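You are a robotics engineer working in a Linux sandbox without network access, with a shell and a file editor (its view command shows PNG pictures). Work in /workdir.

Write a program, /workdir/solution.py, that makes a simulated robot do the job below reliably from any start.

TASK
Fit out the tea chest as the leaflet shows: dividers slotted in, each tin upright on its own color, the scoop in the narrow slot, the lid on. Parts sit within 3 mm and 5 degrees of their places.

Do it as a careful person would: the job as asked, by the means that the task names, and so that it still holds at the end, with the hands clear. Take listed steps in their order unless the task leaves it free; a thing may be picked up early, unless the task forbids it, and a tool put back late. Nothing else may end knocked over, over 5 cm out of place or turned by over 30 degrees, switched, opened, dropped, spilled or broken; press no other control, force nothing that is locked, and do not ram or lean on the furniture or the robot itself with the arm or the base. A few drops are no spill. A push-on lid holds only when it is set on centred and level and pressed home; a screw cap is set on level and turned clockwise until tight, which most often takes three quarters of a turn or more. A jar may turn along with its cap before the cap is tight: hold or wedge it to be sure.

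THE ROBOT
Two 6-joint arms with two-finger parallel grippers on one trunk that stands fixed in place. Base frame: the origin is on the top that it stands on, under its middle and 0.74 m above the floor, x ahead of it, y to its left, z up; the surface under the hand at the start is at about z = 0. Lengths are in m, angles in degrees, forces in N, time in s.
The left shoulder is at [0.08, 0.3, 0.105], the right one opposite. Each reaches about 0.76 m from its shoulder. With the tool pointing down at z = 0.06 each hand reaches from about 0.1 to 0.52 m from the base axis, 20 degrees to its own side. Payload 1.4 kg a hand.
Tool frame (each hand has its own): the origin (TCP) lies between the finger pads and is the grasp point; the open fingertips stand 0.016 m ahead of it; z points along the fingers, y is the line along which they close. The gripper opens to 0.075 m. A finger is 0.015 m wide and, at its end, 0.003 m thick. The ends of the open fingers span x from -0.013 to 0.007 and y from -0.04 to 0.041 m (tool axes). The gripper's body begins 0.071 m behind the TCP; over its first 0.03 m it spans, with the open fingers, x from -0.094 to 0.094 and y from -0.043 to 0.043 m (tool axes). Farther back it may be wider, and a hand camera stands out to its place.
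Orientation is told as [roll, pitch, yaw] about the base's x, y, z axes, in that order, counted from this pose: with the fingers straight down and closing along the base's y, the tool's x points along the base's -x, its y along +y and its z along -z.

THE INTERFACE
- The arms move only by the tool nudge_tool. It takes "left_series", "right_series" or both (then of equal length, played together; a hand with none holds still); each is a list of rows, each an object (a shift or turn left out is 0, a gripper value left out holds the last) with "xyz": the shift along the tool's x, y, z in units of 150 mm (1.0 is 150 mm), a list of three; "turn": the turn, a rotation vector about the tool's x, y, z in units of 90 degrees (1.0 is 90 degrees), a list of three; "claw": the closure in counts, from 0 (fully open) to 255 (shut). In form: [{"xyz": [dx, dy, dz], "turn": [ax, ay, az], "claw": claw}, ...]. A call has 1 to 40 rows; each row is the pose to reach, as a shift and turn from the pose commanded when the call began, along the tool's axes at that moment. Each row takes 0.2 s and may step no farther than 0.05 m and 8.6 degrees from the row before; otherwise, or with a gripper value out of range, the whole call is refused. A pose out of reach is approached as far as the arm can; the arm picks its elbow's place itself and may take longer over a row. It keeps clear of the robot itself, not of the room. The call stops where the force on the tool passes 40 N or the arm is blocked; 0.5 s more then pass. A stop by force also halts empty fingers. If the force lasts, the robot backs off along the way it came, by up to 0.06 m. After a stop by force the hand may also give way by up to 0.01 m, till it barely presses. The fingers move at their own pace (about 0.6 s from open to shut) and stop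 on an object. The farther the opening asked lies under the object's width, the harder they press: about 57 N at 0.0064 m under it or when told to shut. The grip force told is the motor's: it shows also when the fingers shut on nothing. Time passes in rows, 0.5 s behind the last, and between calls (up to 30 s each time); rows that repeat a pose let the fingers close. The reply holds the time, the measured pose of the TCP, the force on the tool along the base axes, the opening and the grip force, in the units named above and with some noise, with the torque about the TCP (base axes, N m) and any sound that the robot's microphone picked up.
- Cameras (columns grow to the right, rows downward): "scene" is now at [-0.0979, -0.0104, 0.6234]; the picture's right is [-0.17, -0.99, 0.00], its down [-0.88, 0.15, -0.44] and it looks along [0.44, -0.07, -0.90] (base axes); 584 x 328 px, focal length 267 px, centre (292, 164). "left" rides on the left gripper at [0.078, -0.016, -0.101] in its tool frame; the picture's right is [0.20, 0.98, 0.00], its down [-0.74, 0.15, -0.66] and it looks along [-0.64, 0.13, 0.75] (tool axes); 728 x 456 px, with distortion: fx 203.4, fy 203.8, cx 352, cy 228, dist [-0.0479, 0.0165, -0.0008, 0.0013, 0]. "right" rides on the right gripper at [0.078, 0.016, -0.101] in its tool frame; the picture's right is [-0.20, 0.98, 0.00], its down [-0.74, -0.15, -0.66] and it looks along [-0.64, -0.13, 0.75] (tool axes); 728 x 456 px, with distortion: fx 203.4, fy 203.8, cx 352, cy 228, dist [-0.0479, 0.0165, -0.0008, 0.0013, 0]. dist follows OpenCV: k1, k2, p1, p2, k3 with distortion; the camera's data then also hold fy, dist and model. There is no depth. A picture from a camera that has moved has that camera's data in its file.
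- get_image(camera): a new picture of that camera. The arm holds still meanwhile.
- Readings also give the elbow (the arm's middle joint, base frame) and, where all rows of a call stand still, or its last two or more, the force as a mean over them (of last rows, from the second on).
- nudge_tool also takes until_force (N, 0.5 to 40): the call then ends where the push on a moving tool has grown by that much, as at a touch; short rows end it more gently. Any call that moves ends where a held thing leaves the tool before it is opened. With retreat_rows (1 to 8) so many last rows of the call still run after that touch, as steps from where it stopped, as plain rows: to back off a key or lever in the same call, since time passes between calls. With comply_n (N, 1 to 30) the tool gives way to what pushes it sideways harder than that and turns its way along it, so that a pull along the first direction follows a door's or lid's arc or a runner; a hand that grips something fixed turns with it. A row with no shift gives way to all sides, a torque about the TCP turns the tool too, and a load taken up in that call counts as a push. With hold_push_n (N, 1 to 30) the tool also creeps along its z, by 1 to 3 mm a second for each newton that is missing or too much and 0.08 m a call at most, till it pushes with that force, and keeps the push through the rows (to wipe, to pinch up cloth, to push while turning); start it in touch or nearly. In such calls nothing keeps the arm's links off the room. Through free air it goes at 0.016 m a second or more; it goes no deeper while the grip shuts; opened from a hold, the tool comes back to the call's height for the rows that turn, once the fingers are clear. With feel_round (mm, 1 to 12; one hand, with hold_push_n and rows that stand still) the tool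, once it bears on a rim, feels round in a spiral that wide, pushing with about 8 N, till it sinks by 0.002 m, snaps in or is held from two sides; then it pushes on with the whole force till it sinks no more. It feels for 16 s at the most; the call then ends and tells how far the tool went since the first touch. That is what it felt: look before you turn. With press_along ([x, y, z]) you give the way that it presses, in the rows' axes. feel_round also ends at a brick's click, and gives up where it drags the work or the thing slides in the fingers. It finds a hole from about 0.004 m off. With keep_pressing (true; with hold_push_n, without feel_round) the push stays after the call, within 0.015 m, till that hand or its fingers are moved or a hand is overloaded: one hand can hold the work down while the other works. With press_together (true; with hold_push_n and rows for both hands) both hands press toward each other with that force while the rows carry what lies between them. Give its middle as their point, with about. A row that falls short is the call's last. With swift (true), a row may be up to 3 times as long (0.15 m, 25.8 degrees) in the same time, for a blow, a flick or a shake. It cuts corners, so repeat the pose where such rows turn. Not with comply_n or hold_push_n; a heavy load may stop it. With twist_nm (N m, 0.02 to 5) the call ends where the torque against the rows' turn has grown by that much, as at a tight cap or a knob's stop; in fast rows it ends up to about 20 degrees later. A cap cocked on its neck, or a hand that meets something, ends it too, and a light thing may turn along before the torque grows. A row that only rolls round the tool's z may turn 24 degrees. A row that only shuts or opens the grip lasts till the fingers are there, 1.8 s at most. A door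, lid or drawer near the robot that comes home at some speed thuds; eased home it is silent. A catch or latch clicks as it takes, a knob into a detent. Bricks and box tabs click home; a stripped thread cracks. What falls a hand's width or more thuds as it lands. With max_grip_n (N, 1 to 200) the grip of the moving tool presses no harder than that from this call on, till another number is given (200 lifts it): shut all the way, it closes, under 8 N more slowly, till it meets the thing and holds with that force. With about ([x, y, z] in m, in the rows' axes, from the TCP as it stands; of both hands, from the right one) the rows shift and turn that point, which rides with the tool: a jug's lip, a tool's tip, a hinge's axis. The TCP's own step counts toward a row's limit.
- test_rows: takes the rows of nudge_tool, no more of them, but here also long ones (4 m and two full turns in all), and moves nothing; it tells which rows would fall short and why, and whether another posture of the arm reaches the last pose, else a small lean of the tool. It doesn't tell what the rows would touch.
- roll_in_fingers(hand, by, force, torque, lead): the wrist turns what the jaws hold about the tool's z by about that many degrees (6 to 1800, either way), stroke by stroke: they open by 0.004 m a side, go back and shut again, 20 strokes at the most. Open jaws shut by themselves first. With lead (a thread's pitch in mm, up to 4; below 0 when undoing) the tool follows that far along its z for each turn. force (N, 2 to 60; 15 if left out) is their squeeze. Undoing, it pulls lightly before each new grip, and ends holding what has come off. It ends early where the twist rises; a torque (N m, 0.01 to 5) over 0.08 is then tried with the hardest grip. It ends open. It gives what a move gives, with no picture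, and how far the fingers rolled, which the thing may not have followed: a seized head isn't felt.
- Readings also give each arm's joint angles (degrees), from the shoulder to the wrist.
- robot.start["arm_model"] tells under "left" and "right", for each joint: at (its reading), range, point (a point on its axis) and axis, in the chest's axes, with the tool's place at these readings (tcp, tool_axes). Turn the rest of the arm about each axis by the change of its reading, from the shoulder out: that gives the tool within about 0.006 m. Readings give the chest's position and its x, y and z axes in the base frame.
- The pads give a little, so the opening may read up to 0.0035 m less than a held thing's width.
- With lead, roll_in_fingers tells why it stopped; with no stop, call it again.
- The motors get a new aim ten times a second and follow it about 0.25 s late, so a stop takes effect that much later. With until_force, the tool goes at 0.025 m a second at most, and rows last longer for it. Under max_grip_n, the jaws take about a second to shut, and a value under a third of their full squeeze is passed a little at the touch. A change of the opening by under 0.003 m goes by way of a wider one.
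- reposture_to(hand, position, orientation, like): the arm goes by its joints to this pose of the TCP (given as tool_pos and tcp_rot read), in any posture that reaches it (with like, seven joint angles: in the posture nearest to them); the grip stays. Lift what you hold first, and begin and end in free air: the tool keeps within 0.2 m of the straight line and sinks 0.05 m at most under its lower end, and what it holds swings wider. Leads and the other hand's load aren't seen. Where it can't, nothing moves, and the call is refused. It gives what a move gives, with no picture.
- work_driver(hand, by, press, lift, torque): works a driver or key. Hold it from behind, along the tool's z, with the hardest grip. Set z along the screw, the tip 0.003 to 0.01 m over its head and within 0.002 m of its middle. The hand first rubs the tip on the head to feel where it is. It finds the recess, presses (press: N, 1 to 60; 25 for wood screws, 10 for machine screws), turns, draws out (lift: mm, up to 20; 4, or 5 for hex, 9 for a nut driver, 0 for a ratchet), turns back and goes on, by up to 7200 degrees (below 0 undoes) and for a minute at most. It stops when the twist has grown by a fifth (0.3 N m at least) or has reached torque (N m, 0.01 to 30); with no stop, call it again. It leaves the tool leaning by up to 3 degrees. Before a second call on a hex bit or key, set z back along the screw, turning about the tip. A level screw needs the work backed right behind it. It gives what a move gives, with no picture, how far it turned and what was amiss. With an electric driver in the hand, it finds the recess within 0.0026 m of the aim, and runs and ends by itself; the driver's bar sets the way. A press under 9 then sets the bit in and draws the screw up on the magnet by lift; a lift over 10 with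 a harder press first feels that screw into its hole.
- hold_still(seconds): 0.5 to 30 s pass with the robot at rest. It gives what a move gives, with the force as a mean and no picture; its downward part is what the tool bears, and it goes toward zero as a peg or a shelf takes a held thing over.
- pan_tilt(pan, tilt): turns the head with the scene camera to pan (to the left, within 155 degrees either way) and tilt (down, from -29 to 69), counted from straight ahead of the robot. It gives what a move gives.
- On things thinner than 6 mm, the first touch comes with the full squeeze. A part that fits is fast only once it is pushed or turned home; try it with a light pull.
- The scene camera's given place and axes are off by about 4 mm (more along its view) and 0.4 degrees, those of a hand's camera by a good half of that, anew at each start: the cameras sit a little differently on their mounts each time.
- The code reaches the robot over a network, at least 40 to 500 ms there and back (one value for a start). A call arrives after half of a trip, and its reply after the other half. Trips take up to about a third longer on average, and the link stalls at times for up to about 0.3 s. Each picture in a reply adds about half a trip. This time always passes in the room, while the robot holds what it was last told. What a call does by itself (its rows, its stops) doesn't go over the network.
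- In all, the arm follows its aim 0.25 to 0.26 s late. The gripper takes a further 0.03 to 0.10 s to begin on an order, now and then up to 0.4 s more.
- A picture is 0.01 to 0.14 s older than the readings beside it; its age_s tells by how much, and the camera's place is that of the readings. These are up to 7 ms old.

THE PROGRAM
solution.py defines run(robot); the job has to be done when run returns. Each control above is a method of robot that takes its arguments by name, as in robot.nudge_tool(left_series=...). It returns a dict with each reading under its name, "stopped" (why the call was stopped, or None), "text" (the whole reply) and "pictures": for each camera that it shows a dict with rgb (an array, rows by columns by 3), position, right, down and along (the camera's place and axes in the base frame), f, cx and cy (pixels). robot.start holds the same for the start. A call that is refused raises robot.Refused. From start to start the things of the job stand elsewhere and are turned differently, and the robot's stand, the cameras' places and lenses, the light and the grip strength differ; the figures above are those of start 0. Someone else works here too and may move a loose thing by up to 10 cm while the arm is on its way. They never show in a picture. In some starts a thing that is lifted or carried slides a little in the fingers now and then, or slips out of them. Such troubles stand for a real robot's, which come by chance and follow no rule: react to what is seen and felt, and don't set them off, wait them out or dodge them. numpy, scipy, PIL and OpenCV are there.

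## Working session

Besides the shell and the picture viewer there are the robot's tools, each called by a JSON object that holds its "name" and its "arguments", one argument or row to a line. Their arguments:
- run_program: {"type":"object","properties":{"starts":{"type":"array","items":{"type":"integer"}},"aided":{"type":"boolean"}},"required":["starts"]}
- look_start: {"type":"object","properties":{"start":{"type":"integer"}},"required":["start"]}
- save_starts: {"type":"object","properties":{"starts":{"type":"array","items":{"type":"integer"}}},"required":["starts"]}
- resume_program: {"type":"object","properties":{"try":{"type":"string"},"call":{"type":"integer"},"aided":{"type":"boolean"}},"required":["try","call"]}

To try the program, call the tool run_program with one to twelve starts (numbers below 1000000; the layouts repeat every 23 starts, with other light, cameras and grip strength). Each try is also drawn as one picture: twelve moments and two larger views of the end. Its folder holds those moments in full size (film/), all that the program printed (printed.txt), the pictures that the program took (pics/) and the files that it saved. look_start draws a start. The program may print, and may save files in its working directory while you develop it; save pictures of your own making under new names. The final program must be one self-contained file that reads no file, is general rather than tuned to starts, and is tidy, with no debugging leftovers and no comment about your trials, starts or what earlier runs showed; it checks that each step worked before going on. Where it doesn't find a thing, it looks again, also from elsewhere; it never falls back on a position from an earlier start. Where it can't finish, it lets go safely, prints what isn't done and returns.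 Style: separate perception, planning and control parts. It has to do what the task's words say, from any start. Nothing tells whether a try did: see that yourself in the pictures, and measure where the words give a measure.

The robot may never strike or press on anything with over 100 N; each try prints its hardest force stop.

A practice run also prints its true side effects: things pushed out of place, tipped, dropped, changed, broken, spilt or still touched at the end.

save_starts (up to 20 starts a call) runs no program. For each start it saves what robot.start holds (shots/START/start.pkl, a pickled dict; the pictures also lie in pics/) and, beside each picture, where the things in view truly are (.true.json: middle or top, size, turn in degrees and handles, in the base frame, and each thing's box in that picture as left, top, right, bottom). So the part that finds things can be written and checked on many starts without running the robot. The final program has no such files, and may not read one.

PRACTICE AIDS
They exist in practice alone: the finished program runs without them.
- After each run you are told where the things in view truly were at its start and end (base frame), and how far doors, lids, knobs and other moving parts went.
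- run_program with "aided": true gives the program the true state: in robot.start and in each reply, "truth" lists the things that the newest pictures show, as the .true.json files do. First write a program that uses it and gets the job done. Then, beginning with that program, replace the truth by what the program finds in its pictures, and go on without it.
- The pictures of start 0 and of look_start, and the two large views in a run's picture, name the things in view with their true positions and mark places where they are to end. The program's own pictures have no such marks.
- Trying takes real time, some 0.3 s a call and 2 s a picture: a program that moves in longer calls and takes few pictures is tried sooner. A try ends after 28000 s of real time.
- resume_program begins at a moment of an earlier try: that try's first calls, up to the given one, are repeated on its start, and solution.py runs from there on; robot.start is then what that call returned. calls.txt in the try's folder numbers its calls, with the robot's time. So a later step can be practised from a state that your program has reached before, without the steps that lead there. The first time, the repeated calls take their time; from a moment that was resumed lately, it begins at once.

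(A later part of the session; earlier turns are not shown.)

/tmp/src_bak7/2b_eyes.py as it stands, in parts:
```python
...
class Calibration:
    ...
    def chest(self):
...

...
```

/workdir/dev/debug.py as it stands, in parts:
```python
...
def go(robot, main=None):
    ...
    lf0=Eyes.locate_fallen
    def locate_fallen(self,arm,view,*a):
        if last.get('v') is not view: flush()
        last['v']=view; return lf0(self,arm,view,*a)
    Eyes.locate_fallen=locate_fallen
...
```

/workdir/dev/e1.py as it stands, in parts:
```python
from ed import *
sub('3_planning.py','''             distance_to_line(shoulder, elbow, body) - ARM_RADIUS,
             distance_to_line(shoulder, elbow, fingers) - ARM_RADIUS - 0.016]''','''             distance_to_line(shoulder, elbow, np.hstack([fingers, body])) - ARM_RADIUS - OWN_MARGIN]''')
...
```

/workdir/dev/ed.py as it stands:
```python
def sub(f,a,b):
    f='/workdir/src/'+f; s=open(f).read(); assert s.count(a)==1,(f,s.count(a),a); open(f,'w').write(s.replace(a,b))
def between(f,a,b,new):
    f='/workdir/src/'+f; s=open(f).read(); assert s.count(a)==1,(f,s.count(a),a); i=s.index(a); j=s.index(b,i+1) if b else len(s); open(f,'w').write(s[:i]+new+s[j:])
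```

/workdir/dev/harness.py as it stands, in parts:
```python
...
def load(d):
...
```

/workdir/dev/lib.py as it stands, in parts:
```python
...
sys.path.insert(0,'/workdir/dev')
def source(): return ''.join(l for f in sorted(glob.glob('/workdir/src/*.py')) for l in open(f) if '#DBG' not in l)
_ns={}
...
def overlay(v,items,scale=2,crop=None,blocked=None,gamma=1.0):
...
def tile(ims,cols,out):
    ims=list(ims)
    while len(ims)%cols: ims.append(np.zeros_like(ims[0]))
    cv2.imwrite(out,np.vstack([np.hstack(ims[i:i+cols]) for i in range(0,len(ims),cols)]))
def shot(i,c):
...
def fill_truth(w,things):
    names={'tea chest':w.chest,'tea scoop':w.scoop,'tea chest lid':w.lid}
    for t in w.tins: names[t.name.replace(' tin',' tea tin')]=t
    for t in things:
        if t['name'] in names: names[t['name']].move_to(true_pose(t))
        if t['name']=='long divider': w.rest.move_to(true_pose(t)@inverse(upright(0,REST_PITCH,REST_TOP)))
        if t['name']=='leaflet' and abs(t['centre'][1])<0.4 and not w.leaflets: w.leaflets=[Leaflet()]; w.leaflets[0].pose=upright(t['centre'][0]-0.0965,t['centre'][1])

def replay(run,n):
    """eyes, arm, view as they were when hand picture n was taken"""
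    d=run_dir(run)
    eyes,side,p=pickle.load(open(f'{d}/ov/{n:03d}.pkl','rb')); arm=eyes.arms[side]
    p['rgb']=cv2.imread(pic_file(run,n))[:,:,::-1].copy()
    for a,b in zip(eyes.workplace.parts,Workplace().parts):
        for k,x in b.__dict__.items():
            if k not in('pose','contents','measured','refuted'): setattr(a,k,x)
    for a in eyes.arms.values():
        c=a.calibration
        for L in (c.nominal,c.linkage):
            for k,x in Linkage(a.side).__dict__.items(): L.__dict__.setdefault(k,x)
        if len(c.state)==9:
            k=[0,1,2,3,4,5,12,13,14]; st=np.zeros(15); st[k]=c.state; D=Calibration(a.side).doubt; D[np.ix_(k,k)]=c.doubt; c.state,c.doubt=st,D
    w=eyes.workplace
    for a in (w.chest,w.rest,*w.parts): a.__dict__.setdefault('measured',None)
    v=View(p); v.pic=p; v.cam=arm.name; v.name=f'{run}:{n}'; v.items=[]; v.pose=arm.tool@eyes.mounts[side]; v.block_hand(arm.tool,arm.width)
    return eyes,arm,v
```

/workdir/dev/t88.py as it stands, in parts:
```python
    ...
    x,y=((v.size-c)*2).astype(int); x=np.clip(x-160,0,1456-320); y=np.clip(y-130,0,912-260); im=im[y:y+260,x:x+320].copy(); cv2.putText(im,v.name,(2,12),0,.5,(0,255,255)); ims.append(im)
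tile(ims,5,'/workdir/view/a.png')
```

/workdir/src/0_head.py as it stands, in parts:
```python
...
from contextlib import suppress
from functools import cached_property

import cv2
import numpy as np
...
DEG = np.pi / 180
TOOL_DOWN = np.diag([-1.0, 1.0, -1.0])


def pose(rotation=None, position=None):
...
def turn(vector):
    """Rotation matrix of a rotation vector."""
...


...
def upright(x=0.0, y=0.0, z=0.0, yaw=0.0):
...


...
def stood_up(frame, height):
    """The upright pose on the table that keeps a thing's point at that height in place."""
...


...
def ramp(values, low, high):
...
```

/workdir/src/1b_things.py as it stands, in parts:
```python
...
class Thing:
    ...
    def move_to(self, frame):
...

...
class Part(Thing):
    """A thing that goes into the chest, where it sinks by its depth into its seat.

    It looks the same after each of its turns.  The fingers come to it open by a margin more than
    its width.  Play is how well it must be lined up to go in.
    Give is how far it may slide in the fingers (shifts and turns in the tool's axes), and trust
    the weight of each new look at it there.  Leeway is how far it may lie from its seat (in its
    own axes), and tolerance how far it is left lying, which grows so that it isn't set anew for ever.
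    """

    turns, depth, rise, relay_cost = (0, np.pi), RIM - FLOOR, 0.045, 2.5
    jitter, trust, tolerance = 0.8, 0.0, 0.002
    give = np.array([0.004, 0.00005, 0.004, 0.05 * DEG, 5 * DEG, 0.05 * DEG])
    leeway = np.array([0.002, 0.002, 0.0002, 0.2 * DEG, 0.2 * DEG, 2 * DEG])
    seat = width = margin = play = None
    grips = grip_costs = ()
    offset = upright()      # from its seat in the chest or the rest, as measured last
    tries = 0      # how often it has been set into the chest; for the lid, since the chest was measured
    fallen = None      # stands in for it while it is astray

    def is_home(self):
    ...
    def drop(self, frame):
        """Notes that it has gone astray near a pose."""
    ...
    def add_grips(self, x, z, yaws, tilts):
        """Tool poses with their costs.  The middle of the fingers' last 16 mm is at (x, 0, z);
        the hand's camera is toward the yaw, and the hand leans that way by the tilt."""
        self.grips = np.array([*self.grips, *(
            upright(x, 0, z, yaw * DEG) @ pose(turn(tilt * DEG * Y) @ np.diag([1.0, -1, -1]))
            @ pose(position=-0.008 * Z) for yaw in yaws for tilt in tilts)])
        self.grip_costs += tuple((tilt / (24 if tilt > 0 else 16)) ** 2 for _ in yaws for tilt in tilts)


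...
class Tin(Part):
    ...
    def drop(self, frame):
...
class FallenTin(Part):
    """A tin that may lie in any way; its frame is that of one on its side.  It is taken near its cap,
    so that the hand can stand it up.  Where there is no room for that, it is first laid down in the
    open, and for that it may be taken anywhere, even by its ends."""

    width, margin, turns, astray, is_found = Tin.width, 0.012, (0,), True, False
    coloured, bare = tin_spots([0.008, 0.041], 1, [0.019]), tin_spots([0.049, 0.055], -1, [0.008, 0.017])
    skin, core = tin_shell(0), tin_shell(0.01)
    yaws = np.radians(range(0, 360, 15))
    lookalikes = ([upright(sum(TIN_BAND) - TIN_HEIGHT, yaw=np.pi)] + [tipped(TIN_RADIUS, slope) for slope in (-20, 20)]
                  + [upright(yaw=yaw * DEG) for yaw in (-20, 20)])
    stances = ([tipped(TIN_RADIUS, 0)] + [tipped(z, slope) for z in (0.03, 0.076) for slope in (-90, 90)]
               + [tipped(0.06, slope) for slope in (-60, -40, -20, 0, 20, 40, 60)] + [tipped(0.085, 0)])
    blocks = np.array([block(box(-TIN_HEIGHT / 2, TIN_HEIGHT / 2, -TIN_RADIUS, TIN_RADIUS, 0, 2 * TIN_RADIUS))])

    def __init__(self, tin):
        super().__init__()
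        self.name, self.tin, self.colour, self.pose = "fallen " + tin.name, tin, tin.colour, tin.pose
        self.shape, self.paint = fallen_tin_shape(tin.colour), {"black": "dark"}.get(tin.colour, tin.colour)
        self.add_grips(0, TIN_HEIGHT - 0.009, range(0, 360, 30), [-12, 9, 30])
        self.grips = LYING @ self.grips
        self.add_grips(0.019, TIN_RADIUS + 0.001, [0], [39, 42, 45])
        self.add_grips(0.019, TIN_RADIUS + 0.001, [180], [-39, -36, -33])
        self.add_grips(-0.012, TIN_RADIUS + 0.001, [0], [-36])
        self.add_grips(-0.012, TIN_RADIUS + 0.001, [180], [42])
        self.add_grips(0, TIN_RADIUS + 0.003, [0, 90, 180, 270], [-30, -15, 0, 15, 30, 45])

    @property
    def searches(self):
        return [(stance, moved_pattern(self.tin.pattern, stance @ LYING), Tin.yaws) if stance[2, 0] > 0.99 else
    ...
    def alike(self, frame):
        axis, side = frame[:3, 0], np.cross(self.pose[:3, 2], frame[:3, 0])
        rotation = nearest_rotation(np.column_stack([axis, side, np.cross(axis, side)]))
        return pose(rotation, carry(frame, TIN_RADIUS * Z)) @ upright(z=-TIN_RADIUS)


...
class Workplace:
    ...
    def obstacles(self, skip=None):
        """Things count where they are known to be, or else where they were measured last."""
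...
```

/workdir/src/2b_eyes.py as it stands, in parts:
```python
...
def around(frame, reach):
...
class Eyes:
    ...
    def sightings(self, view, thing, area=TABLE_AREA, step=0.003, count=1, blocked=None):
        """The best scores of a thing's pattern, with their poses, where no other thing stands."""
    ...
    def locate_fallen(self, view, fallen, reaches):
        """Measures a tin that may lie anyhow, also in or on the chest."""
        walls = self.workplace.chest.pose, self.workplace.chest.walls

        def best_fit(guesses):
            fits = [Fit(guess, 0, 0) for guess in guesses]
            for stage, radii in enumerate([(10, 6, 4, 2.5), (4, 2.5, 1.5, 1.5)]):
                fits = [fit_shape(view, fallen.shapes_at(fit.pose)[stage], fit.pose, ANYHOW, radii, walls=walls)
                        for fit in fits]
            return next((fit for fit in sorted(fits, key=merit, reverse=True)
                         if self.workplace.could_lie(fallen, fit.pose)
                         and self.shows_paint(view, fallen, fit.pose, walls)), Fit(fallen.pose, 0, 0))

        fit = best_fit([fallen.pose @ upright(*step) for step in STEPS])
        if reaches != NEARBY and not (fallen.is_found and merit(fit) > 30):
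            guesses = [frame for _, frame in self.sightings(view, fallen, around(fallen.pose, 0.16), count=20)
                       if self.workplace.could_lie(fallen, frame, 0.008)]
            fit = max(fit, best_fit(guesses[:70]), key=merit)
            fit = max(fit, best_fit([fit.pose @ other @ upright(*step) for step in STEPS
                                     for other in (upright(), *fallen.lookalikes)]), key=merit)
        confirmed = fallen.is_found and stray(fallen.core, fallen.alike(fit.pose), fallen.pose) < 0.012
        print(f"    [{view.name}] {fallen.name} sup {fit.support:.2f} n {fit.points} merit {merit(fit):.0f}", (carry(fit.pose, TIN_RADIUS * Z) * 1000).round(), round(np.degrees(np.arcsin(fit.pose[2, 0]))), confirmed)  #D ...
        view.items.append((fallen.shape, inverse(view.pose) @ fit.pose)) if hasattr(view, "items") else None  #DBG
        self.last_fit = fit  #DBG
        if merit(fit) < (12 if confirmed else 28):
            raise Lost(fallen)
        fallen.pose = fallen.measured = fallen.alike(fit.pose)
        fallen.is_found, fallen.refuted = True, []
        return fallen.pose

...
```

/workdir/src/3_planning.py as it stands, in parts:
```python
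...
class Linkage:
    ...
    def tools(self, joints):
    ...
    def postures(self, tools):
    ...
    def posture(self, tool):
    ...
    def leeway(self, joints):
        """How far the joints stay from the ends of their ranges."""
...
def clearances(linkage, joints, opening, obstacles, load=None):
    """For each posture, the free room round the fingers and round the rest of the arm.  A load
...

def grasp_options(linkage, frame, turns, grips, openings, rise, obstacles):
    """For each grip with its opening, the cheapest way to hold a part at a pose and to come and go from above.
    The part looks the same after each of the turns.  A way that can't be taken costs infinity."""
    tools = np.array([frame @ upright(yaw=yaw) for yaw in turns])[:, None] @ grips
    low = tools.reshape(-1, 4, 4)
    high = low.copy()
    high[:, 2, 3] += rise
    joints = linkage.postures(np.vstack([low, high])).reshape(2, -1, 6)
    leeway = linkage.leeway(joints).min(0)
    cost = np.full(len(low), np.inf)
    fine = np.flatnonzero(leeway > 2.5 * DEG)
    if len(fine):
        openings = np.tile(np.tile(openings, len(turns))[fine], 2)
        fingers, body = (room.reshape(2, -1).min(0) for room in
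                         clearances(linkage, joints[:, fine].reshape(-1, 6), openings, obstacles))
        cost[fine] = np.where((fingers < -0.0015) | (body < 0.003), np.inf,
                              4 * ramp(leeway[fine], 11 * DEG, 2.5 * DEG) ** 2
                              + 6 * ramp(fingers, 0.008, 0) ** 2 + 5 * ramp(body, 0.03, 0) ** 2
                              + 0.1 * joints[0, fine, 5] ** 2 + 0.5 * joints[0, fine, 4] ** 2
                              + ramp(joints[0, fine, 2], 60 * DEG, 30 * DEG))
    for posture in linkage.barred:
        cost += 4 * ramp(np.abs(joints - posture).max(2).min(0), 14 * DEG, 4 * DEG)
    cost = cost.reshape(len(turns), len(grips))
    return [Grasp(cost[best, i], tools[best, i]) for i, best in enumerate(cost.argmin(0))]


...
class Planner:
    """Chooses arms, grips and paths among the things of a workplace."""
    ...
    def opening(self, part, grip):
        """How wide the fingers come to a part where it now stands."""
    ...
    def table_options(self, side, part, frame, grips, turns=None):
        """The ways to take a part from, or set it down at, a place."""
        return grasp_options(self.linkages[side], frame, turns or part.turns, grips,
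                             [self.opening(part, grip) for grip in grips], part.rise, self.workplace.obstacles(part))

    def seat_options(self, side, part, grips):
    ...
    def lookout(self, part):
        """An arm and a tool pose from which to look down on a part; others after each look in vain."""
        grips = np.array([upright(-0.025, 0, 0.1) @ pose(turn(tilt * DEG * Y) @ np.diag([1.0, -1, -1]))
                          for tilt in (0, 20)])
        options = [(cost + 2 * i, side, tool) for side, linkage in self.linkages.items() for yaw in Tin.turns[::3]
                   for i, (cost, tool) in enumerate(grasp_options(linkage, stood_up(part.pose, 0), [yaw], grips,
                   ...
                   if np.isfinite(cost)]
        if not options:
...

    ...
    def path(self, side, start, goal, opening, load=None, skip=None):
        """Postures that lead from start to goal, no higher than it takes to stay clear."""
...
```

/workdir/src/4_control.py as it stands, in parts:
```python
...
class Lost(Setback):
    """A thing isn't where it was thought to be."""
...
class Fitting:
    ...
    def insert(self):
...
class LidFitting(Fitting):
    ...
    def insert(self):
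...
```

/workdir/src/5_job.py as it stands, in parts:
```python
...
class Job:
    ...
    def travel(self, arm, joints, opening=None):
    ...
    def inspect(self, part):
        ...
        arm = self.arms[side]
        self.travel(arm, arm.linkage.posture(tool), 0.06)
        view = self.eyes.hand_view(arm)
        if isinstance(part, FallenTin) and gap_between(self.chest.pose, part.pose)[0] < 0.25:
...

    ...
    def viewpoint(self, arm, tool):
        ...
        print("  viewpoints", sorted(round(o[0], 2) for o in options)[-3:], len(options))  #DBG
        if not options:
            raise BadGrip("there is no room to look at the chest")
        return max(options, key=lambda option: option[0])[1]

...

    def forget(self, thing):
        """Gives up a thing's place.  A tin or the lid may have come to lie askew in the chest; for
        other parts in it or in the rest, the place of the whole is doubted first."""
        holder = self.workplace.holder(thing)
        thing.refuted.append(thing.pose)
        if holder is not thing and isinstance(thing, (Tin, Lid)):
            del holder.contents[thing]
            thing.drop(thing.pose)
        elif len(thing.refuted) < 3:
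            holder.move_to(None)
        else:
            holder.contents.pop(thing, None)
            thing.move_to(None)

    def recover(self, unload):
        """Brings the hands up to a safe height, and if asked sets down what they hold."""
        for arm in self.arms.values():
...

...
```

```bash
cd /workdir/dev; sed -i 's/def locate_fallen(self,arm,view,\*a):/def locate_fallen(self,view,*a):/; s/return lf0(self,arm,view,\*a)/return lf0(self,view,*a)/' debug.py; grep -ln "locate_fallen" *.py; for s in 234 238 241 242; do echo "--- $s"; grep -n -A14 "INJECT" ../runs/051_start$s/trace.txt | grep -E "INJECT|SETBACK|fallen|plan" | cut -c1-170 | tail -12; grep -E "fallen.*sup|plan fallen" ../runs/051_start$s/trace.txt | tail -14| cut -c1-170; done
```

```text
debug.py
--- 234
202:  INJECT red tin row 4 of 17 [-0.108  0.118  0.15 ]
203-  SETBACK the left arm was stopped: injected drop
205-    [157] fallen red tin sup 0.88 n 83 merit 65 [437. 316.  29.] 89 False
206-  plan red tin 1  1.17
210-  width 0.0456 held vs plan [-1.2  0.5 -1.3] [-0.4 -0.   0.1] [-6. 26. 87. 68. -1. 82.]
211-  plan red tin 1  1.71
331:  INJECT black tin row 6 of 16 [0.3513, 0.0836, 0.1543]
332-  SETBACK the right arm was stopped: injected drop
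334-    [245] fallen black tin sup 0.63 n 70 merit 27 [484. -15.  20.] -6 False
335-  SETBACK the fallen black tin isn't where it was
345-  SETBACK the fallen black tin is out of reach
    [157] fallen red tin sup 0.88 n 83 merit 65 [437. 316.  29.] 89 False
    [245] fallen black tin sup 0.63 n 70 merit 27 [484. -15.  20.] -6 False
    [297] fallen black tin sup 0.57 n 64 merit 21 [391. 771.  39.] -37 False
    [397] fallen black tin sup 0.31 n 41 merit 4 [ 57. 235.  30.] -1 False
    [473] fallen black tin sup 0.44 n 79 merit 15 [262. 687.  23.] 84 False
    [500] fallen black tin sup 0.31 n 38 merit 4 [416. 618.  34.] -73 False
--- 238
182:  INJECT red tin row 7 of 20 [0.2299, -0.0575, 0.1901]
183-  SETBACK the left arm was stopped: injected drop
187-    [158] fallen red tin sup 0.69 n 93 merit 44 [312. -49.  65.] 34 False
188-  plan fallen red tin -1  0.94
192-    [160] fallen red tin sup 0.88 n 86 merit 66 [315. -50.  67.] 29 True
194-    [162] fallen red tin sup 0.69 n 68 merit 33 [318. -47.  67.] 28 True
196-    [164] fallen red tin sup 0.64 n 64 merit 26 [317. -49.  73.] 18 True
304:  INJECT yellow tin row 7 of 19 [0.053 0.001 0.183]
305-  SETBACK the left arm was stopped: injected drop
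309-    [248] fallen yellow tin sup 0.71 n 64 merit 33 [318.  -4.  62.] -51 False
310-  plan fallen yellow tin -1  inf
311-  SETBACK the fallen yellow tin is out of reach
    [332] fallen yellow tin sup 0.76 n 91 merit 52 [318.  -3.  64.] -52 False
  plan fallen yellow tin -1  inf
    [358] fallen yellow tin sup 0.77 n 94 merit 56 [317.  -3.  64.] -52 False
  plan fallen yellow tin -1  inf
    [384] fallen yellow tin sup 0.81 n 89 merit 58 [319.  -2.  64.] -52 False
  plan fallen yellow tin -1 relay 18.96
    [386] fallen yellow tin sup 0.69 n 60 merit 29 [319.  -4.  63.] -51 True
    [388] fallen yellow tin sup 0.39 n 37 merit 6 [272. -66.  61.] -41 False
    [416] fallen yellow tin sup 0.82 n 71 merit 48 [318.  -4.  63.] -51 False
  plan fallen yellow tin -1  inf
    [442] fallen yellow tin sup 0.84 n 77 merit 55 [318.  -4.  63.] -52 False
  plan fallen yellow tin -1  inf
    [468] fallen yellow tin sup 0.82 n 91 merit 61 [317.  -2.  64.] -51 False
  plan fallen yellow tin -1  inf
--- 241
183:  INJECT red tin row 8 of 28 [0.4574, 0.1032, 0.248]
184-  SETBACK the left arm was stopped: injected drop
185-  SETBACK the fallen red tin is out of reach
188-    [159] fallen red tin sup 0.90 n 83 merit 68 [488. 201.  29.] 89 False
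189-  plan red tin 1  3.7
193-  width 0.0452 held vs plan [ 0.   0.4 -0. ] [ 0.1 -0.1 -0.2] [-13.  30.  83.  50.  -5. -13.]
194-  plan red tin 1  1.7
312:  INJECT yellow tin row 13 of 26 [ 0.046 -0.049  0.193]
313-  SETBACK the left arm was stopped: injected drop
316-    [252] fallen yellow tin sup 0.81 n 85 merit 56 [505.  59.  52.] 35 False
317-  plan fallen yellow tin -1  inf
318-  SETBACK the fallen yellow tin is out of reach
    [159] fallen red tin sup 0.90 n 83 merit 68 [488. 201.  29.] 89 False
    [252] fallen yellow tin sup 0.81 n 85 merit 56 [505.  59.  52.] 35 False
  plan fallen yellow tin -1  inf
    [348] fallen yellow tin sup 0.69 n 97 merit 46 [507.  56.  49.] 36 False
  plan fallen yellow tin -1  inf
    [534] fallen yellow tin sup 0.84 n 96 merit 68 [506.  59.  51.] 35 False
  plan fallen yellow tin -1  inf
--- 242
220:  INJECT black tin row 6 of 18 [0.3692, 0.1342, 0.1855]
221-  SETBACK the left arm was stopped: injected drop
223-    [178] fallen black tin sup 0.94 n 89 merit 78 [498. 181.  31.] 90 False
224-  plan black tin 1  4.04
228-  width 0.0455 held vs plan [-0.6  0.4 -0.9] [-0.1 -0.2 -0.2] [-16.  36.  71.  56.  -5. -15.]
229-  plan black tin 1  2.53
318:  INJECT yellow tin row 13 of 24 [-0.007  0.007  0.202]
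319-  SETBACK the left arm was stopped: injected drop
321-    [248] fallen yellow tin sup 0.27 n 25 merit 2 [246. 154.  50.] -57 False
322-  SETBACK the fallen yellow tin isn't where it was
    [299] fallen yellow tin sup 0.67 n 128 merit 57 [491. 167.  21.] 1 False
  plan fallen yellow tin -1  inf
    [349] fallen yellow tin sup 0.73 n 122 merit 65 [492. 166.  21.] 0 False
  plan fallen yellow tin -1  inf
    [362] fallen yellow tin sup 0.73 n 125 merit 67 [491. 166.  22.] 0 False
  plan fallen yellow tin -1  inf
    [375] fallen yellow tin sup 0.72 n 124 merit 65 [491. 166.  21.] 0 False
  plan fallen yellow tin -1  inf
    [388] fallen yellow tin sup 0.76 n 128 merit 74 [491. 166.  21.] 0 False
  plan fallen yellow tin -1  inf
    [401] fallen yellow tin sup 0.60 n 119 merit 43 [491. 168.  21.] 1 False
  plan fallen yellow tin -1  inf
    [414] fallen yellow tin sup 0.73 n 125 merit 66 [491. 166.  22.] 1 False
  plan fallen yellow tin -1  inf
```

```bash
cd /workdir/dev; cat > t94.py <<'EOF'
from lib import *
import lib
def diag(run,n):
    eyes,arm,v=replay(run,n); w=eyes.workplace
    f=next(t.fallen for t in w.tins if t.fallen)
    f2=FallenTin(f.tin); 
    for k,x in f2.__dict__.items():
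        if k not in('pose','contents','measured','refuted','tin'): setattr(f,k,x)
    eyes.locate_fallen(v,f,WIDELY)
    P=Planner(w,{s:a.linkage for s,a in eyes.arms.items()},lambda p:True)
    print(run,n,'axis',f.pose[:3,0],'leaflets',[l.pose[:2,3].round(3) for l in w.leaflets], 'chest',w.chest.pose[:2,3])
    for side in (1,-1):
        L=P.linkages[side]; tools=f.pose@f.grips; hi=tools.copy(); hi[:,2,3]+=f.rise
        j=L.postures(tools); j2=L.postures(hi); lee=np.minimum(L.leeway(j),L.leeway(j2))
        op=np.array([P.opening(f,g) for g in f.grips])
        fi,bo=clearances(L,j,op,w.obstacles(f))
        ok=lee>2.5*DEG
        print(' side',side,'in range',ok.sum(),'of',len(ok),'best lee',np.degrees(lee.max()).round(1))
        for i in np.flatnonzero(ok)[np.argsort(-np.minimum(fi+0.0015,bo-0.003)[ok])][:5]: print('    grip',i,'lee',np.degrees(lee[i]).round(),'fingers',(fi[i]*1000).round(1),'body',(bo[i]*1000).round(1),'z',tools[i,:3,2].round(2),'x',tools[i,:3,0].round(2))
    return v,f
ims=[]
for run,n in (('051_start234',245),('051_start238',248),('051_start241',252),('051_start242',349)):
    try:
        v,f=diag(run,n); ims.append(overlay(v,[(f.shape,f.pose)],1))
    except Setback as e: print(run,e)
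tile(ims,2,'/workdir/view/a.png')
EOF
python3 t94.py; grep -n "leaflet" -i ../src/1_parts.py; python3 - <<'EOF'
import json
for t in json.load(open('/workdir/shots/0/pics/000_scene.true.json'))['things']:
    if 'leaf' in t['name']: print(t)
EOF
```

```text
    [051_start234:245] fallen black tin sup 0.63 n 70 merit 28 [484. -15.  20.] -6 False
051_start234 the fallen black tin isn't where it was
    [051_start238:248] fallen yellow tin sup 0.72 n 64 merit 33 [319.  -4.  62.] -51 False
051_start238 248 axis [ 0.623 -0.075 -0.779] leaflets [array([0.52, 0.02]), array([0.515, 0.8  ]), array([ 0.515, -0.98 ])] chest [ 0.265 -0.022]
 side 1 in range 0 of 68 best lee -10.4
 side -1 in range 1 of 68 best lee 13.5
    grip 67 lee 14.0 fingers -3.3 body 11.1 z [-0.46  0.77 -0.44] x [-0.63 -0.64 -0.44]
    [051_start241:252] fallen yellow tin sup 0.81 n 85 merit 55 [505.  60.  53.] 35 False
051_start241 252 axis [0.815 0.004 0.579] leaflets [array([0.495, 0.02 ]), array([0.505, 0.795]), array([ 0.5  , -0.965])] chest [ 0.387 -0.011]
 side 1 in range 14 of 68 best lee 62.0
    grip 58 lee 44.0 fingers -3.7 body 10.0 z [ 0.58  0.   -0.82] x [-0.82 -0.   -0.58]
    grip 57 lee 13.0 fingers -4.3 body 3.5 z [ 0.35  0.   -0.94] x [-0.94 -0.   -0.35]
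    grip 59 lee 62.0 fingers -3.6 body -5.2 z [ 0.77  0.   -0.64] x [-0.64 -0.   -0.77]
    grip 53 lee 56.0 fingers -10.4 body 24.0 z [ 0.56 -0.26 -0.79] x [ 0.15  0.97 -0.21]
    grip 63 lee 9.0 fingers -10.5 body 24.4 z [ 0.56 -0.26 -0.79] x [-0.15 -0.97  0.21]
 side -1 in range 7 of 68 best lee 60.1
    grip 59 lee 37.0 fingers -3.6 body -5.2 z [ 0.77  0.   -0.64] x [-0.64 -0.   -0.77]
    grip 65 lee 35.0 fingers -10.4 body 21.1 z [ 0.56  0.26 -0.79] x [ 0.15 -0.97 -0.21]
    grip 66 lee 53.0 fingers -10.8 body 13.3 z [ 0.5   0.5  -0.71] x [ 0.29 -0.86 -0.41]
    grip 67 lee 60.0 fingers -11.1 body -13.9 z [ 0.41  0.71 -0.58] x [ 0.41 -0.71 -0.58]
    grip 60 lee 45.0 fingers -1.1 body -15.6 z [ 0.91  0.   -0.42] x [-0.42 -0.   -0.91]
    [051_start242:349] fallen yellow tin sup 0.72 n 123 merit 65 [492. 166.  22.] 0 False
051_start242 349 axis [-0.863  0.505  0.007] leaflets [array([0.515, 0.89 ]), array([0.525, 0.115]), array([ 0.515, -0.88 ])] chest [0.311 0.153]
 side 1 in range 8 of 68 best lee 17.5
    grip 67 lee 16.0 fingers -6.3 body -14.7 z [ 0.36  0.62 -0.7 ] x [0.36 0.6  0.72]
    grip 50 lee 9.0 fingers -5.4 body -38.6 z [ 0.44  0.75 -0.49] x [-0.25 -0.42 -0.87]
    grip 9 lee 14.0 fingers -2.4 body -75.5 z [ 0.84 -0.49 -0.21] x [-0.18  0.12 -0.98]
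    grip 6 lee 11.0 fingers -3.3 body -82.5 z [ 0.9  -0.4  -0.19] x [ 0.07  0.54 -0.84]
    grip 12 lee 17.0 fingers -3.1 body -82.7 z [ 0.79 -0.58 -0.19] x [-0.43 -0.31 -0.85]
 side -1 in range 27 of 68 best lee 50.1
    grip 50 lee 49.0 fingers -5.4 body -38.6 z [ 0.44  0.75 -0.49] x [-0.25 -0.42 -0.87]
    grip 51 lee 50.0 fingers -5.1 body -71.5 z [ 0.49  0.84 -0.25] x [-0.13 -0.21 -0.97]
    grip 52 lee 22.0 fingers -4.9 body -99.9 z [0.5  0.86 0.01] x [-0.    0.01 -1.  ]
    grip 3 lee 7.0 fingers -2.7 body -422.8 z [ 0.94 -0.34 -0.11] x [ 0.25  0.84 -0.48]
    grip 20 lee 22.0 fingers 6.2 body -611.2 z [ 1.   -0.01 -0.  ] x [-0.01 -1.   -0.01]
16:# The leaflet's cells, as (column, row), in the order of its steps.
301:def leaflet_pattern():
{'name': 'leaflet', 'centre': [0.569, -0.13, 0.133], 'size': [0.42, 0.193, 0.265], 'yaw': -90.0, 'tilt': 0, 'foot_top_z': [0.0, 0.265], 'box': [213, 0, 370, 91]}
```

View /workdir/view/a.png

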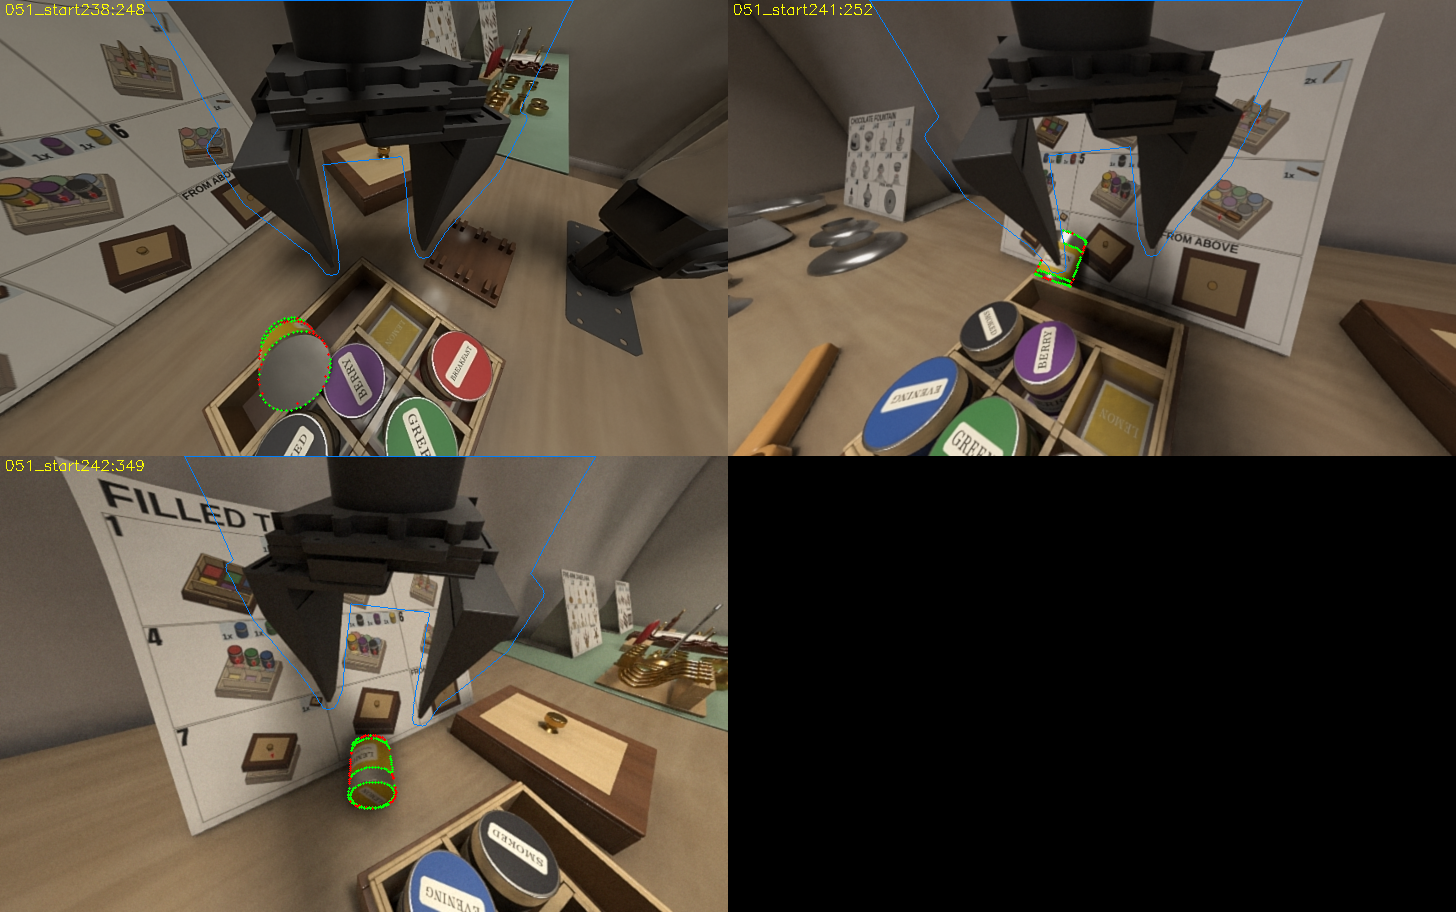

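```bash
cd /workdir; sed -n 295,385p src/1_parts.py; python3 - <<'EOF'
import sys; sys.path.insert(0,'dev')
from lib import *
for r in ('051_start234','051_start241','051_start242'):
    L=load('runs/'+r)
    print(open('runs/'+r+'/printed.txt').read()[-300:])
EOF
```

```text
def lid_pattern():
    inlay, border = frame_spots(0.066, 0.0595, LID_TOP), frame_spots(0.077, 0.0705, LID_TOP)
    return [("bright", 0.6, inlay), ("bright", -0.6, border), ("maple", 0.2, inlay), ("walnut", 0.3, border),
            ("walnut", 0.2, frame_spots(0.089, 0.0825, 0.04))]


def leaflet_pattern():
    def on_sheet(ys, zs):
        spots = grid([0], ys, zs)
        return spots + 0.5 * spots[:, 2:] * X

    across, up = np.linspace(-0.18, 0.18, 12), np.linspace(0.02, 0.16, 6)
    return [("white", 0.4, on_sheet(across, [0.012])), ("white", -0.4, grid([-0.012], across, [0])),
            ("white", 0.6, on_sheet([-0.2, -0.19, 0.19, 0.2], up)),
            ("white", -0.6, on_sheet([-0.232, -0.222, 0.222, 0.232], up))]


# A finger's section at several depths along the tool: (z, thickness, least x, greatest x).
FINGER = [(0.016, 0.003, -0.008, 0.007), (-0.010, 0.0078, -0.027, 0.008),
          (-0.050, 0.024, -0.062, 0.009), (-0.072, 0.025, -0.094, 0.009)]
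HAND_BODY = box(-0.094, 0.012, -0.047, 0.047, -0.105, -0.065)
HAND_MOTOR = box(-0.078, -0.010, -0.034, 0.034, -0.20, -0.105)
HAND_CAMERA = box(0.062, 0.100, -0.036, 0.036, -0.125, -0.088)


def finger_pieces(opening):
    """The corner points of the convex pieces of both fingers, in the tool frame."""
    pieces = []
    for side in (-1, 1):
        sections = [grid([x0, x1], [side * opening / 2, side * (opening / 2 + thick)], [z])
                    for z, thick, x0, x1 in FINGER]
        pieces += [np.vstack(pair) for pair in zip(sections, sections[1:])]
    return pieces


def finger_shape(side):
    """The outline of the open fingers as the camera of that hand sees it."""
    lines = [([-0.0432, 0.0376, -0.046], [-0.0076, 0.0376, 0.016], Y),
             ([-0.0424, -0.0374, -0.0362], [-0.0069, -0.0374, 0.012], -Y),
             ([-0.002, 0.0277, -0.0706], [-0.002, 0.0013, -0.0706], -Z)]
    for s in (-1, 1):
        lines += [([0.007, s * 0.0424, -0.009], [0.007, s * 0.0604, -0.053], -s * Y),
                  ([0.007, s * 0.04, 0.0098], [0.007, s * 0.04285, -0.006], -s * Y)]
    mirror = np.array([1, -side, 1])
    return Shape([line(mirror * a, mirror * b, mirror * dark, -PALE, spacing=0.002) for a, b, dark in lines])


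def finger_surface():
    """Points on the shut fingers from the tips back, and the way that each goes as they open."""
    depths = [0.016, 0.012, 0.008, 0.004, 0, -0.005, -0.01, -0.016, -0.023, -0.031, -0.04, -0.05, -0.06]
    table = np.array(FINGER[::-1])
    points = []
    for z in depths:
        thick, x0, x1 = (np.interp(z, table[:, 0], column) for column in table.T[1:])
        points.append(grid(np.linspace(x0, x1, 4), [-thick, -1e-6, 1e-6, thick], [z]))
    return np.vstack(points), np.sign(np.vstack(points) * Y) / 2


FINGER_POINTS, FINGER_WAYS = finger_surface()


def finger_points(opening):
    """Points on the fingers at one opening, or at each of several."""
    return FINGER_POINTS + np.multiply.outer(opening, FINGER_WAYS)


def hull_points(solid, spacing):
    """Points on the faces of a box."""
    points = grid(*[np.linspace(a, b, int(np.ceil((b - a) / spacing)) + 1) for a, b in solid.T])
    return points[np.isclose(points[:, None], solid).any((1, 2))]


HAND_POINTS = np.vstack([hull_points(solid, 0.04) for solid in (HAND_BODY, HAND_MOTOR, HAND_CAMERA)])
ARM_RADIUS = 0.035


def block(solid, rounding=0.0):
    """A box with rounded upright edges, as middle, half sizes and that radius."""
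    return np.r_[solid.mean(0), np.ptp(solid, axis=0) / 2, rounding]


def post(radius, z0, z1):
    return block(box(-radius, radius, -radius, radius, z0, z1), radius)


TRUNK = [(upright(), np.array([post(0.025, 0, 0.7), post(0.045, 0, 0.05)]))] + [
    (upright(0.06, y), np.array([post(0.042, 0, 0.14), block(box(-0.036, 0.036, -0.1, 0.1, -0.01, 0.004))]))
    for y in (-0.3, 0.3)]
# The robot keeps a hand out of these boxes round its arms' feet, and its fingers that far from the upper arm.
KEEP_OUT = [(upright(0.06, y), np.array([block(box(-0.044, 0.044, -0.108, 0.108, -0.01, 0.053))])) for y in (-0.3, 0.3)]
KEEP_OFF = 0.049
```

```bash
cd /workdir/dev; cat > /tmp/e.py <<'EOF'
from ed import *
f='1b_things.py'
sub(f,'''        axis, side = frame[:3, 0], np.cross(self.pose[:3, 2], frame[:3, 0])
''','''        axis = frame[:3, 0]
        side = np.cross(self.pose[:3, 2] if axis @ self.pose[:3, 0] > 0.9 else Z + 0.01 * X, axis)
''')
sub(f,'''    jitter, trust, tolerance = 0.8, 0.0, 0.002
''','''    jitter, trust, tolerance, graze = 0.8, 0.0, 0.002, 0.0015
''')
sub(f,'''    It looks the same after each of its turns.  The fingers come to it open by a margin more than
    its width.  Play is how well it must be lined up to go in.
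''','''    It looks the same after each of its turns.  The fingers come to it open by a margin more than
    its width, and if need be graze its neighbours.  Play is how well it must be lined up to go in.
''')
sub(f,'''    width, margin, turns, astray, is_found = Tin.width, 0.012, (0,), True, False
''','''    width, margin, graze, turns, astray, is_found = Tin.width, 0.012, 0.005, (0,), True, False
''')
sub(f,'''        self.add_grips(0, TIN_RADIUS + 0.003, [0, 90, 180, 270], [-30, -15, 0, 15, 30, 45])
''','''        self.add_grips(0, TIN_RADIUS + 0.003, [0, 90, 180, 270], [-30, -15, 0, 15, 30, 45])
        for x in (-0.016, 0.016):
            self.add_grips(x, TIN_RADIUS + 0.003, [0, 180], [-15, 0, 15, 30])
''')
f='3_planning.py'
sub(f,'def grasp_options(linkage, frame, turns, grips, openings, rise, obstacles):','def grasp_options(linkage, frame, turns, grips, openings, rise, obstacles, graze=Part.graze):')
sub(f,'np.where((fingers < -0.0015) | (body < 0.003), np.inf,','np.where((fingers < -graze) | (body < 0.003), np.inf,')
sub(f,'''                              + 6 * ramp(fingers, 0.008, 0) ** 2 + 5 * ramp(body, 0.03, 0) ** 2
''','''                              + 6 * ramp(fingers, 0.008, 0) ** 2 + 20 * ramp(fingers, -0.0015, -0.005)
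                              + 5 * ramp(body, 0.03, 0) ** 2
''')
sub(f,'''        return grasp_options(self.linkages[side], frame, turns or part.turns, grips,
                             [self.opening(part, grip) for grip in grips], part.rise, self.workplace.obstacles(part))
''','''        openings = [self.opening(part, grip) for grip in grips]
        return grasp_options(self.linkages[side], frame, turns or part.turns, grips, openings, part.rise,
                             self.workplace.obstacles(part), part.graze)
''')
between(f,'''        grips = np.array([upright(-0.025, 0, 0.1)''','''        if not options:
            raise Lost(part, "is out of reach")''','''        grips = np.array([upright(x, 0, 0.1) @ pose(turn(tilt * DEG * Y) @ FINGERS_DOWN)
                          for x, tilt in ((-0.025, 0), (-0.025, 20), (0.05, 30))])
        options = []
        for side, linkage in self.linkages.items():
            for yaw in Tin.turns[::3]:
                grasps = grasp_options(linkage, stood_up(part.pose, 0), [yaw], grips, [Arm.OPEN] * len(grips), 0.05,
                                       self.workplace.obstacles(part))
                cost, tool = min(((cost + 2 * i, tool) for i, (cost, tool) in enumerate(grasps)), key=first_item)
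                if np.isfinite(cost):
                    options.append((cost, side, tool))
''')
f='2b_eyes.py'
sub(f,'''            guesses = [frame for _, frame in self.sightings(view, fallen, around(fallen.pose, 0.16), count=20)
''','''            area = around(fallen.pose, 0.22 if fallen.refuted else 0.16)
            guesses = [frame for _, frame in self.sightings(view, fallen, area, count=20)
''')
f='5_job.py'
sub(f,'''        self.travel(arm, arm.linkage.posture(tool), 0.06)
''','''        self.travel(arm, arm.linkage.posture(tool), arm.OPEN)
''')
between(f,'''    def forget(self, thing):''','''    def recover(self''','''    def forget(self, thing):
        """Gives up a thing's place.  A tin or the lid may have come to lie askew in the chest; for
        other parts in it or in the rest, the place of the whole is doubted first.  A part that is
        astray is first sought from other sides."""
        holder = self.workplace.holder(thing)
        thing.refuted.append(thing.pose)
        if holder is not thing and isinstance(thing, (Tin, Lid)):
            del holder.contents[thing]
            thing.drop(thing.pose)
        elif len(thing.refuted) % 3 == 0:
            holder.contents.pop(thing, None)
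            thing.move_to(None)
        elif not thing.astray:
            holder.move_to(None)

''')
import re,glob
for p in glob.glob('/workdir/src/*.py'):
    s=open(p).read()
    s=s.replace('np.diag([1.0, -1, -1])','FINGERS_DOWN')
    s=re.sub(r'key=lambda (\w+): \1\[0\]','key=first_item',s)
    open(p,'w').write(s)
f='0_head.py'
sub(f,'''TOOL_DOWN = np.diag([-1.0, 1.0, -1.0])
''','''TOOL_DOWN = np.diag([-1.0, 1.0, -1.0])      # the pose from which the robot counts orientations
FINGERS_DOWN = np.diag([1.0, -1.0, -1.0])      # with the hand's camera toward x
first_item = itemgetter(0)
''')
sub(f,'''from functools import cached_property
''','''from functools import cached_property
from operator import itemgetter
''')
EOF
PYTHONPATH=.:$PYTHONPATH python3 /tmp/e.py; sed -i 's/f.pose@f.grips; hi/f.pose@f.grips; hi/; s/^    return v,f/    t=__import__("time").time()\n    try: leg=P.next_leg(f)\n    except Setback as e: print(e)\n    print("  time",round(__import__("time").time()-t,1))\n    return v,f/' t94.py; python3 t94.py
```

```text
    [051_start234:245] fallen black tin sup 0.63 n 70 merit 28 [484. -15.  20.] -6 False
051_start234 the fallen black tin isn't where it was
    [051_start238:248] fallen yellow tin sup 0.72 n 64 merit 33 [319.  -4.  62.] -51 False
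051_start238 248 axis [ 0.623 -0.075 -0.779] leaflets [array([0.52, 0.02]), array([0.515, 0.8  ]), array([ 0.515, -0.98 ])] chest [ 0.265 -0.022]
 side 1 in range 0 of 84 best lee -10.3
 side -1 in range 1 of 84 best lee 13.3
    grip 67 lee 13.0 fingers -3.3 body 11.3 z [-0.46  0.77 -0.44] x [-0.63 -0.64 -0.44]
  plan fallen yellow tin -1  inf
the fallen yellow tin is out of reach
  time 18.5
    [051_start241:252] fallen yellow tin sup 0.81 n 85 merit 55 [505.  60.  53.] 35 False
051_start241 252 axis [0.815 0.004 0.579] leaflets [array([0.495, 0.02 ]), array([0.505, 0.795]), array([ 0.5  , -0.965])] chest [ 0.387 -0.011]
 side 1 in range 21 of 84 best lee 64.1
    grip 72 lee 21.0 fingers 4.5 body 1.5 z [ 0.35  0.   -0.94] x [-0.94 -0.   -0.35]
    grip 58 lee 44.0 fingers -3.7 body 10.0 z [ 0.58  0.   -0.82] x [-0.82 -0.   -0.58]
    grip 57 lee 13.0 fingers -4.3 body 3.5 z [ 0.35  0.   -0.94] x [-0.94 -0.   -0.35]
    grip 81 lee 40.0 fingers -4.5 body 17.4 z [ 0.58  0.   -0.82] x [-0.82 -0.   -0.58]
    grip 73 lee 47.0 fingers 8.5 body -1.9 z [ 0.58  0.   -0.82] x [-0.82 -0.   -0.58]
 side -1 in range 12 of 84 best lee 60.1
    grip 73 lee 11.0 fingers 8.5 body -1.9 z [ 0.58  0.   -0.82] x [-0.82 -0.   -0.58]
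    grip 82 lee 31.0 fingers -5.9 body -4.3 z [ 0.77  0.   -0.64] x [-0.64 -0.   -0.77]
    grip 74 lee 43.0 fingers 5.7 body -4.9 z [ 0.77  0.   -0.64] x [-0.64 -0.   -0.77]
    grip 59 lee 37.0 fingers -3.6 body -5.2 z [ 0.77  0.   -0.64] x [-0.64 -0.   -0.77]
    grip 65 lee 35.0 fingers -10.4 body 21.1 z [ 0.56  0.26 -0.79] x [ 0.15 -0.97 -0.21]
  plan fallen yellow tin 1 relay 32.0
  time 15.7
    [051_start242:349] fallen yellow tin sup 0.72 n 123 merit 65 [492. 166.  22.] 0 False
051_start242 349 axis [-0.863  0.505  0.007] leaflets [array([0.515, 0.89 ]), array([0.525, 0.115]), array([ 0.515, -0.88 ])] chest [0.311 0.153]
 side 1 in range 20 of 84 best lee 51.1
    grip 79 lee 50.0 fingers 15.2 body 4.7 z [ 0.42 -0.25 -0.87] x [-0.75  0.44 -0.49]
    grip 78 lee 25.0 fingers 9.0 body 2.1 z [ 0.22 -0.13 -0.97] x [-0.84  0.49 -0.25]
    grip 47 lee 23.0 fingers -2.0 body -1.0 z [ 0.22 -0.13 -0.97] x [-0.84  0.49 -0.25]
    grip 55 lee 13.0 fingers -6.4 body -1.4 z [ 0.35  0.61 -0.71] x [-0.36 -0.61 -0.7 ]
    grip 64 lee 6.0 fingers -6.7 body 0.1 z [-0.01 -0.   -1.  ] x [ 0.5   0.86 -0.01]
 side -1 in range 5 of 84 best lee 22.3
    grip 55 lee 8.0 fingers -6.4 body -1.4 z [ 0.35  0.61 -0.71] x [-0.36 -0.61 -0.7 ]
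    grip 30 lee 7.0 fingers -1.8 body -413.0 z [ 0.93 -0.34 -0.11] x [ 0.24  0.84 -0.49]
    grip 11 lee 22.0 fingers 6.5 body -599.0 z [ 1.   -0.01 -0.01] x [-0.01 -1.    0.  ]
    grip 27 lee 5.0 fingers 0.3 body -599.1 z [ 0.95 -0.31 -0.01] x [ 0.31  0.95 -0.  ]
    grip 14 lee 12.0 fingers -2.4 body -774.1 z [ 0.96 -0.06 -0.26] x [ 0.06 -0.9   0.43]
  plan fallen yellow tin 1 relay 16.41
  time 10.8
```

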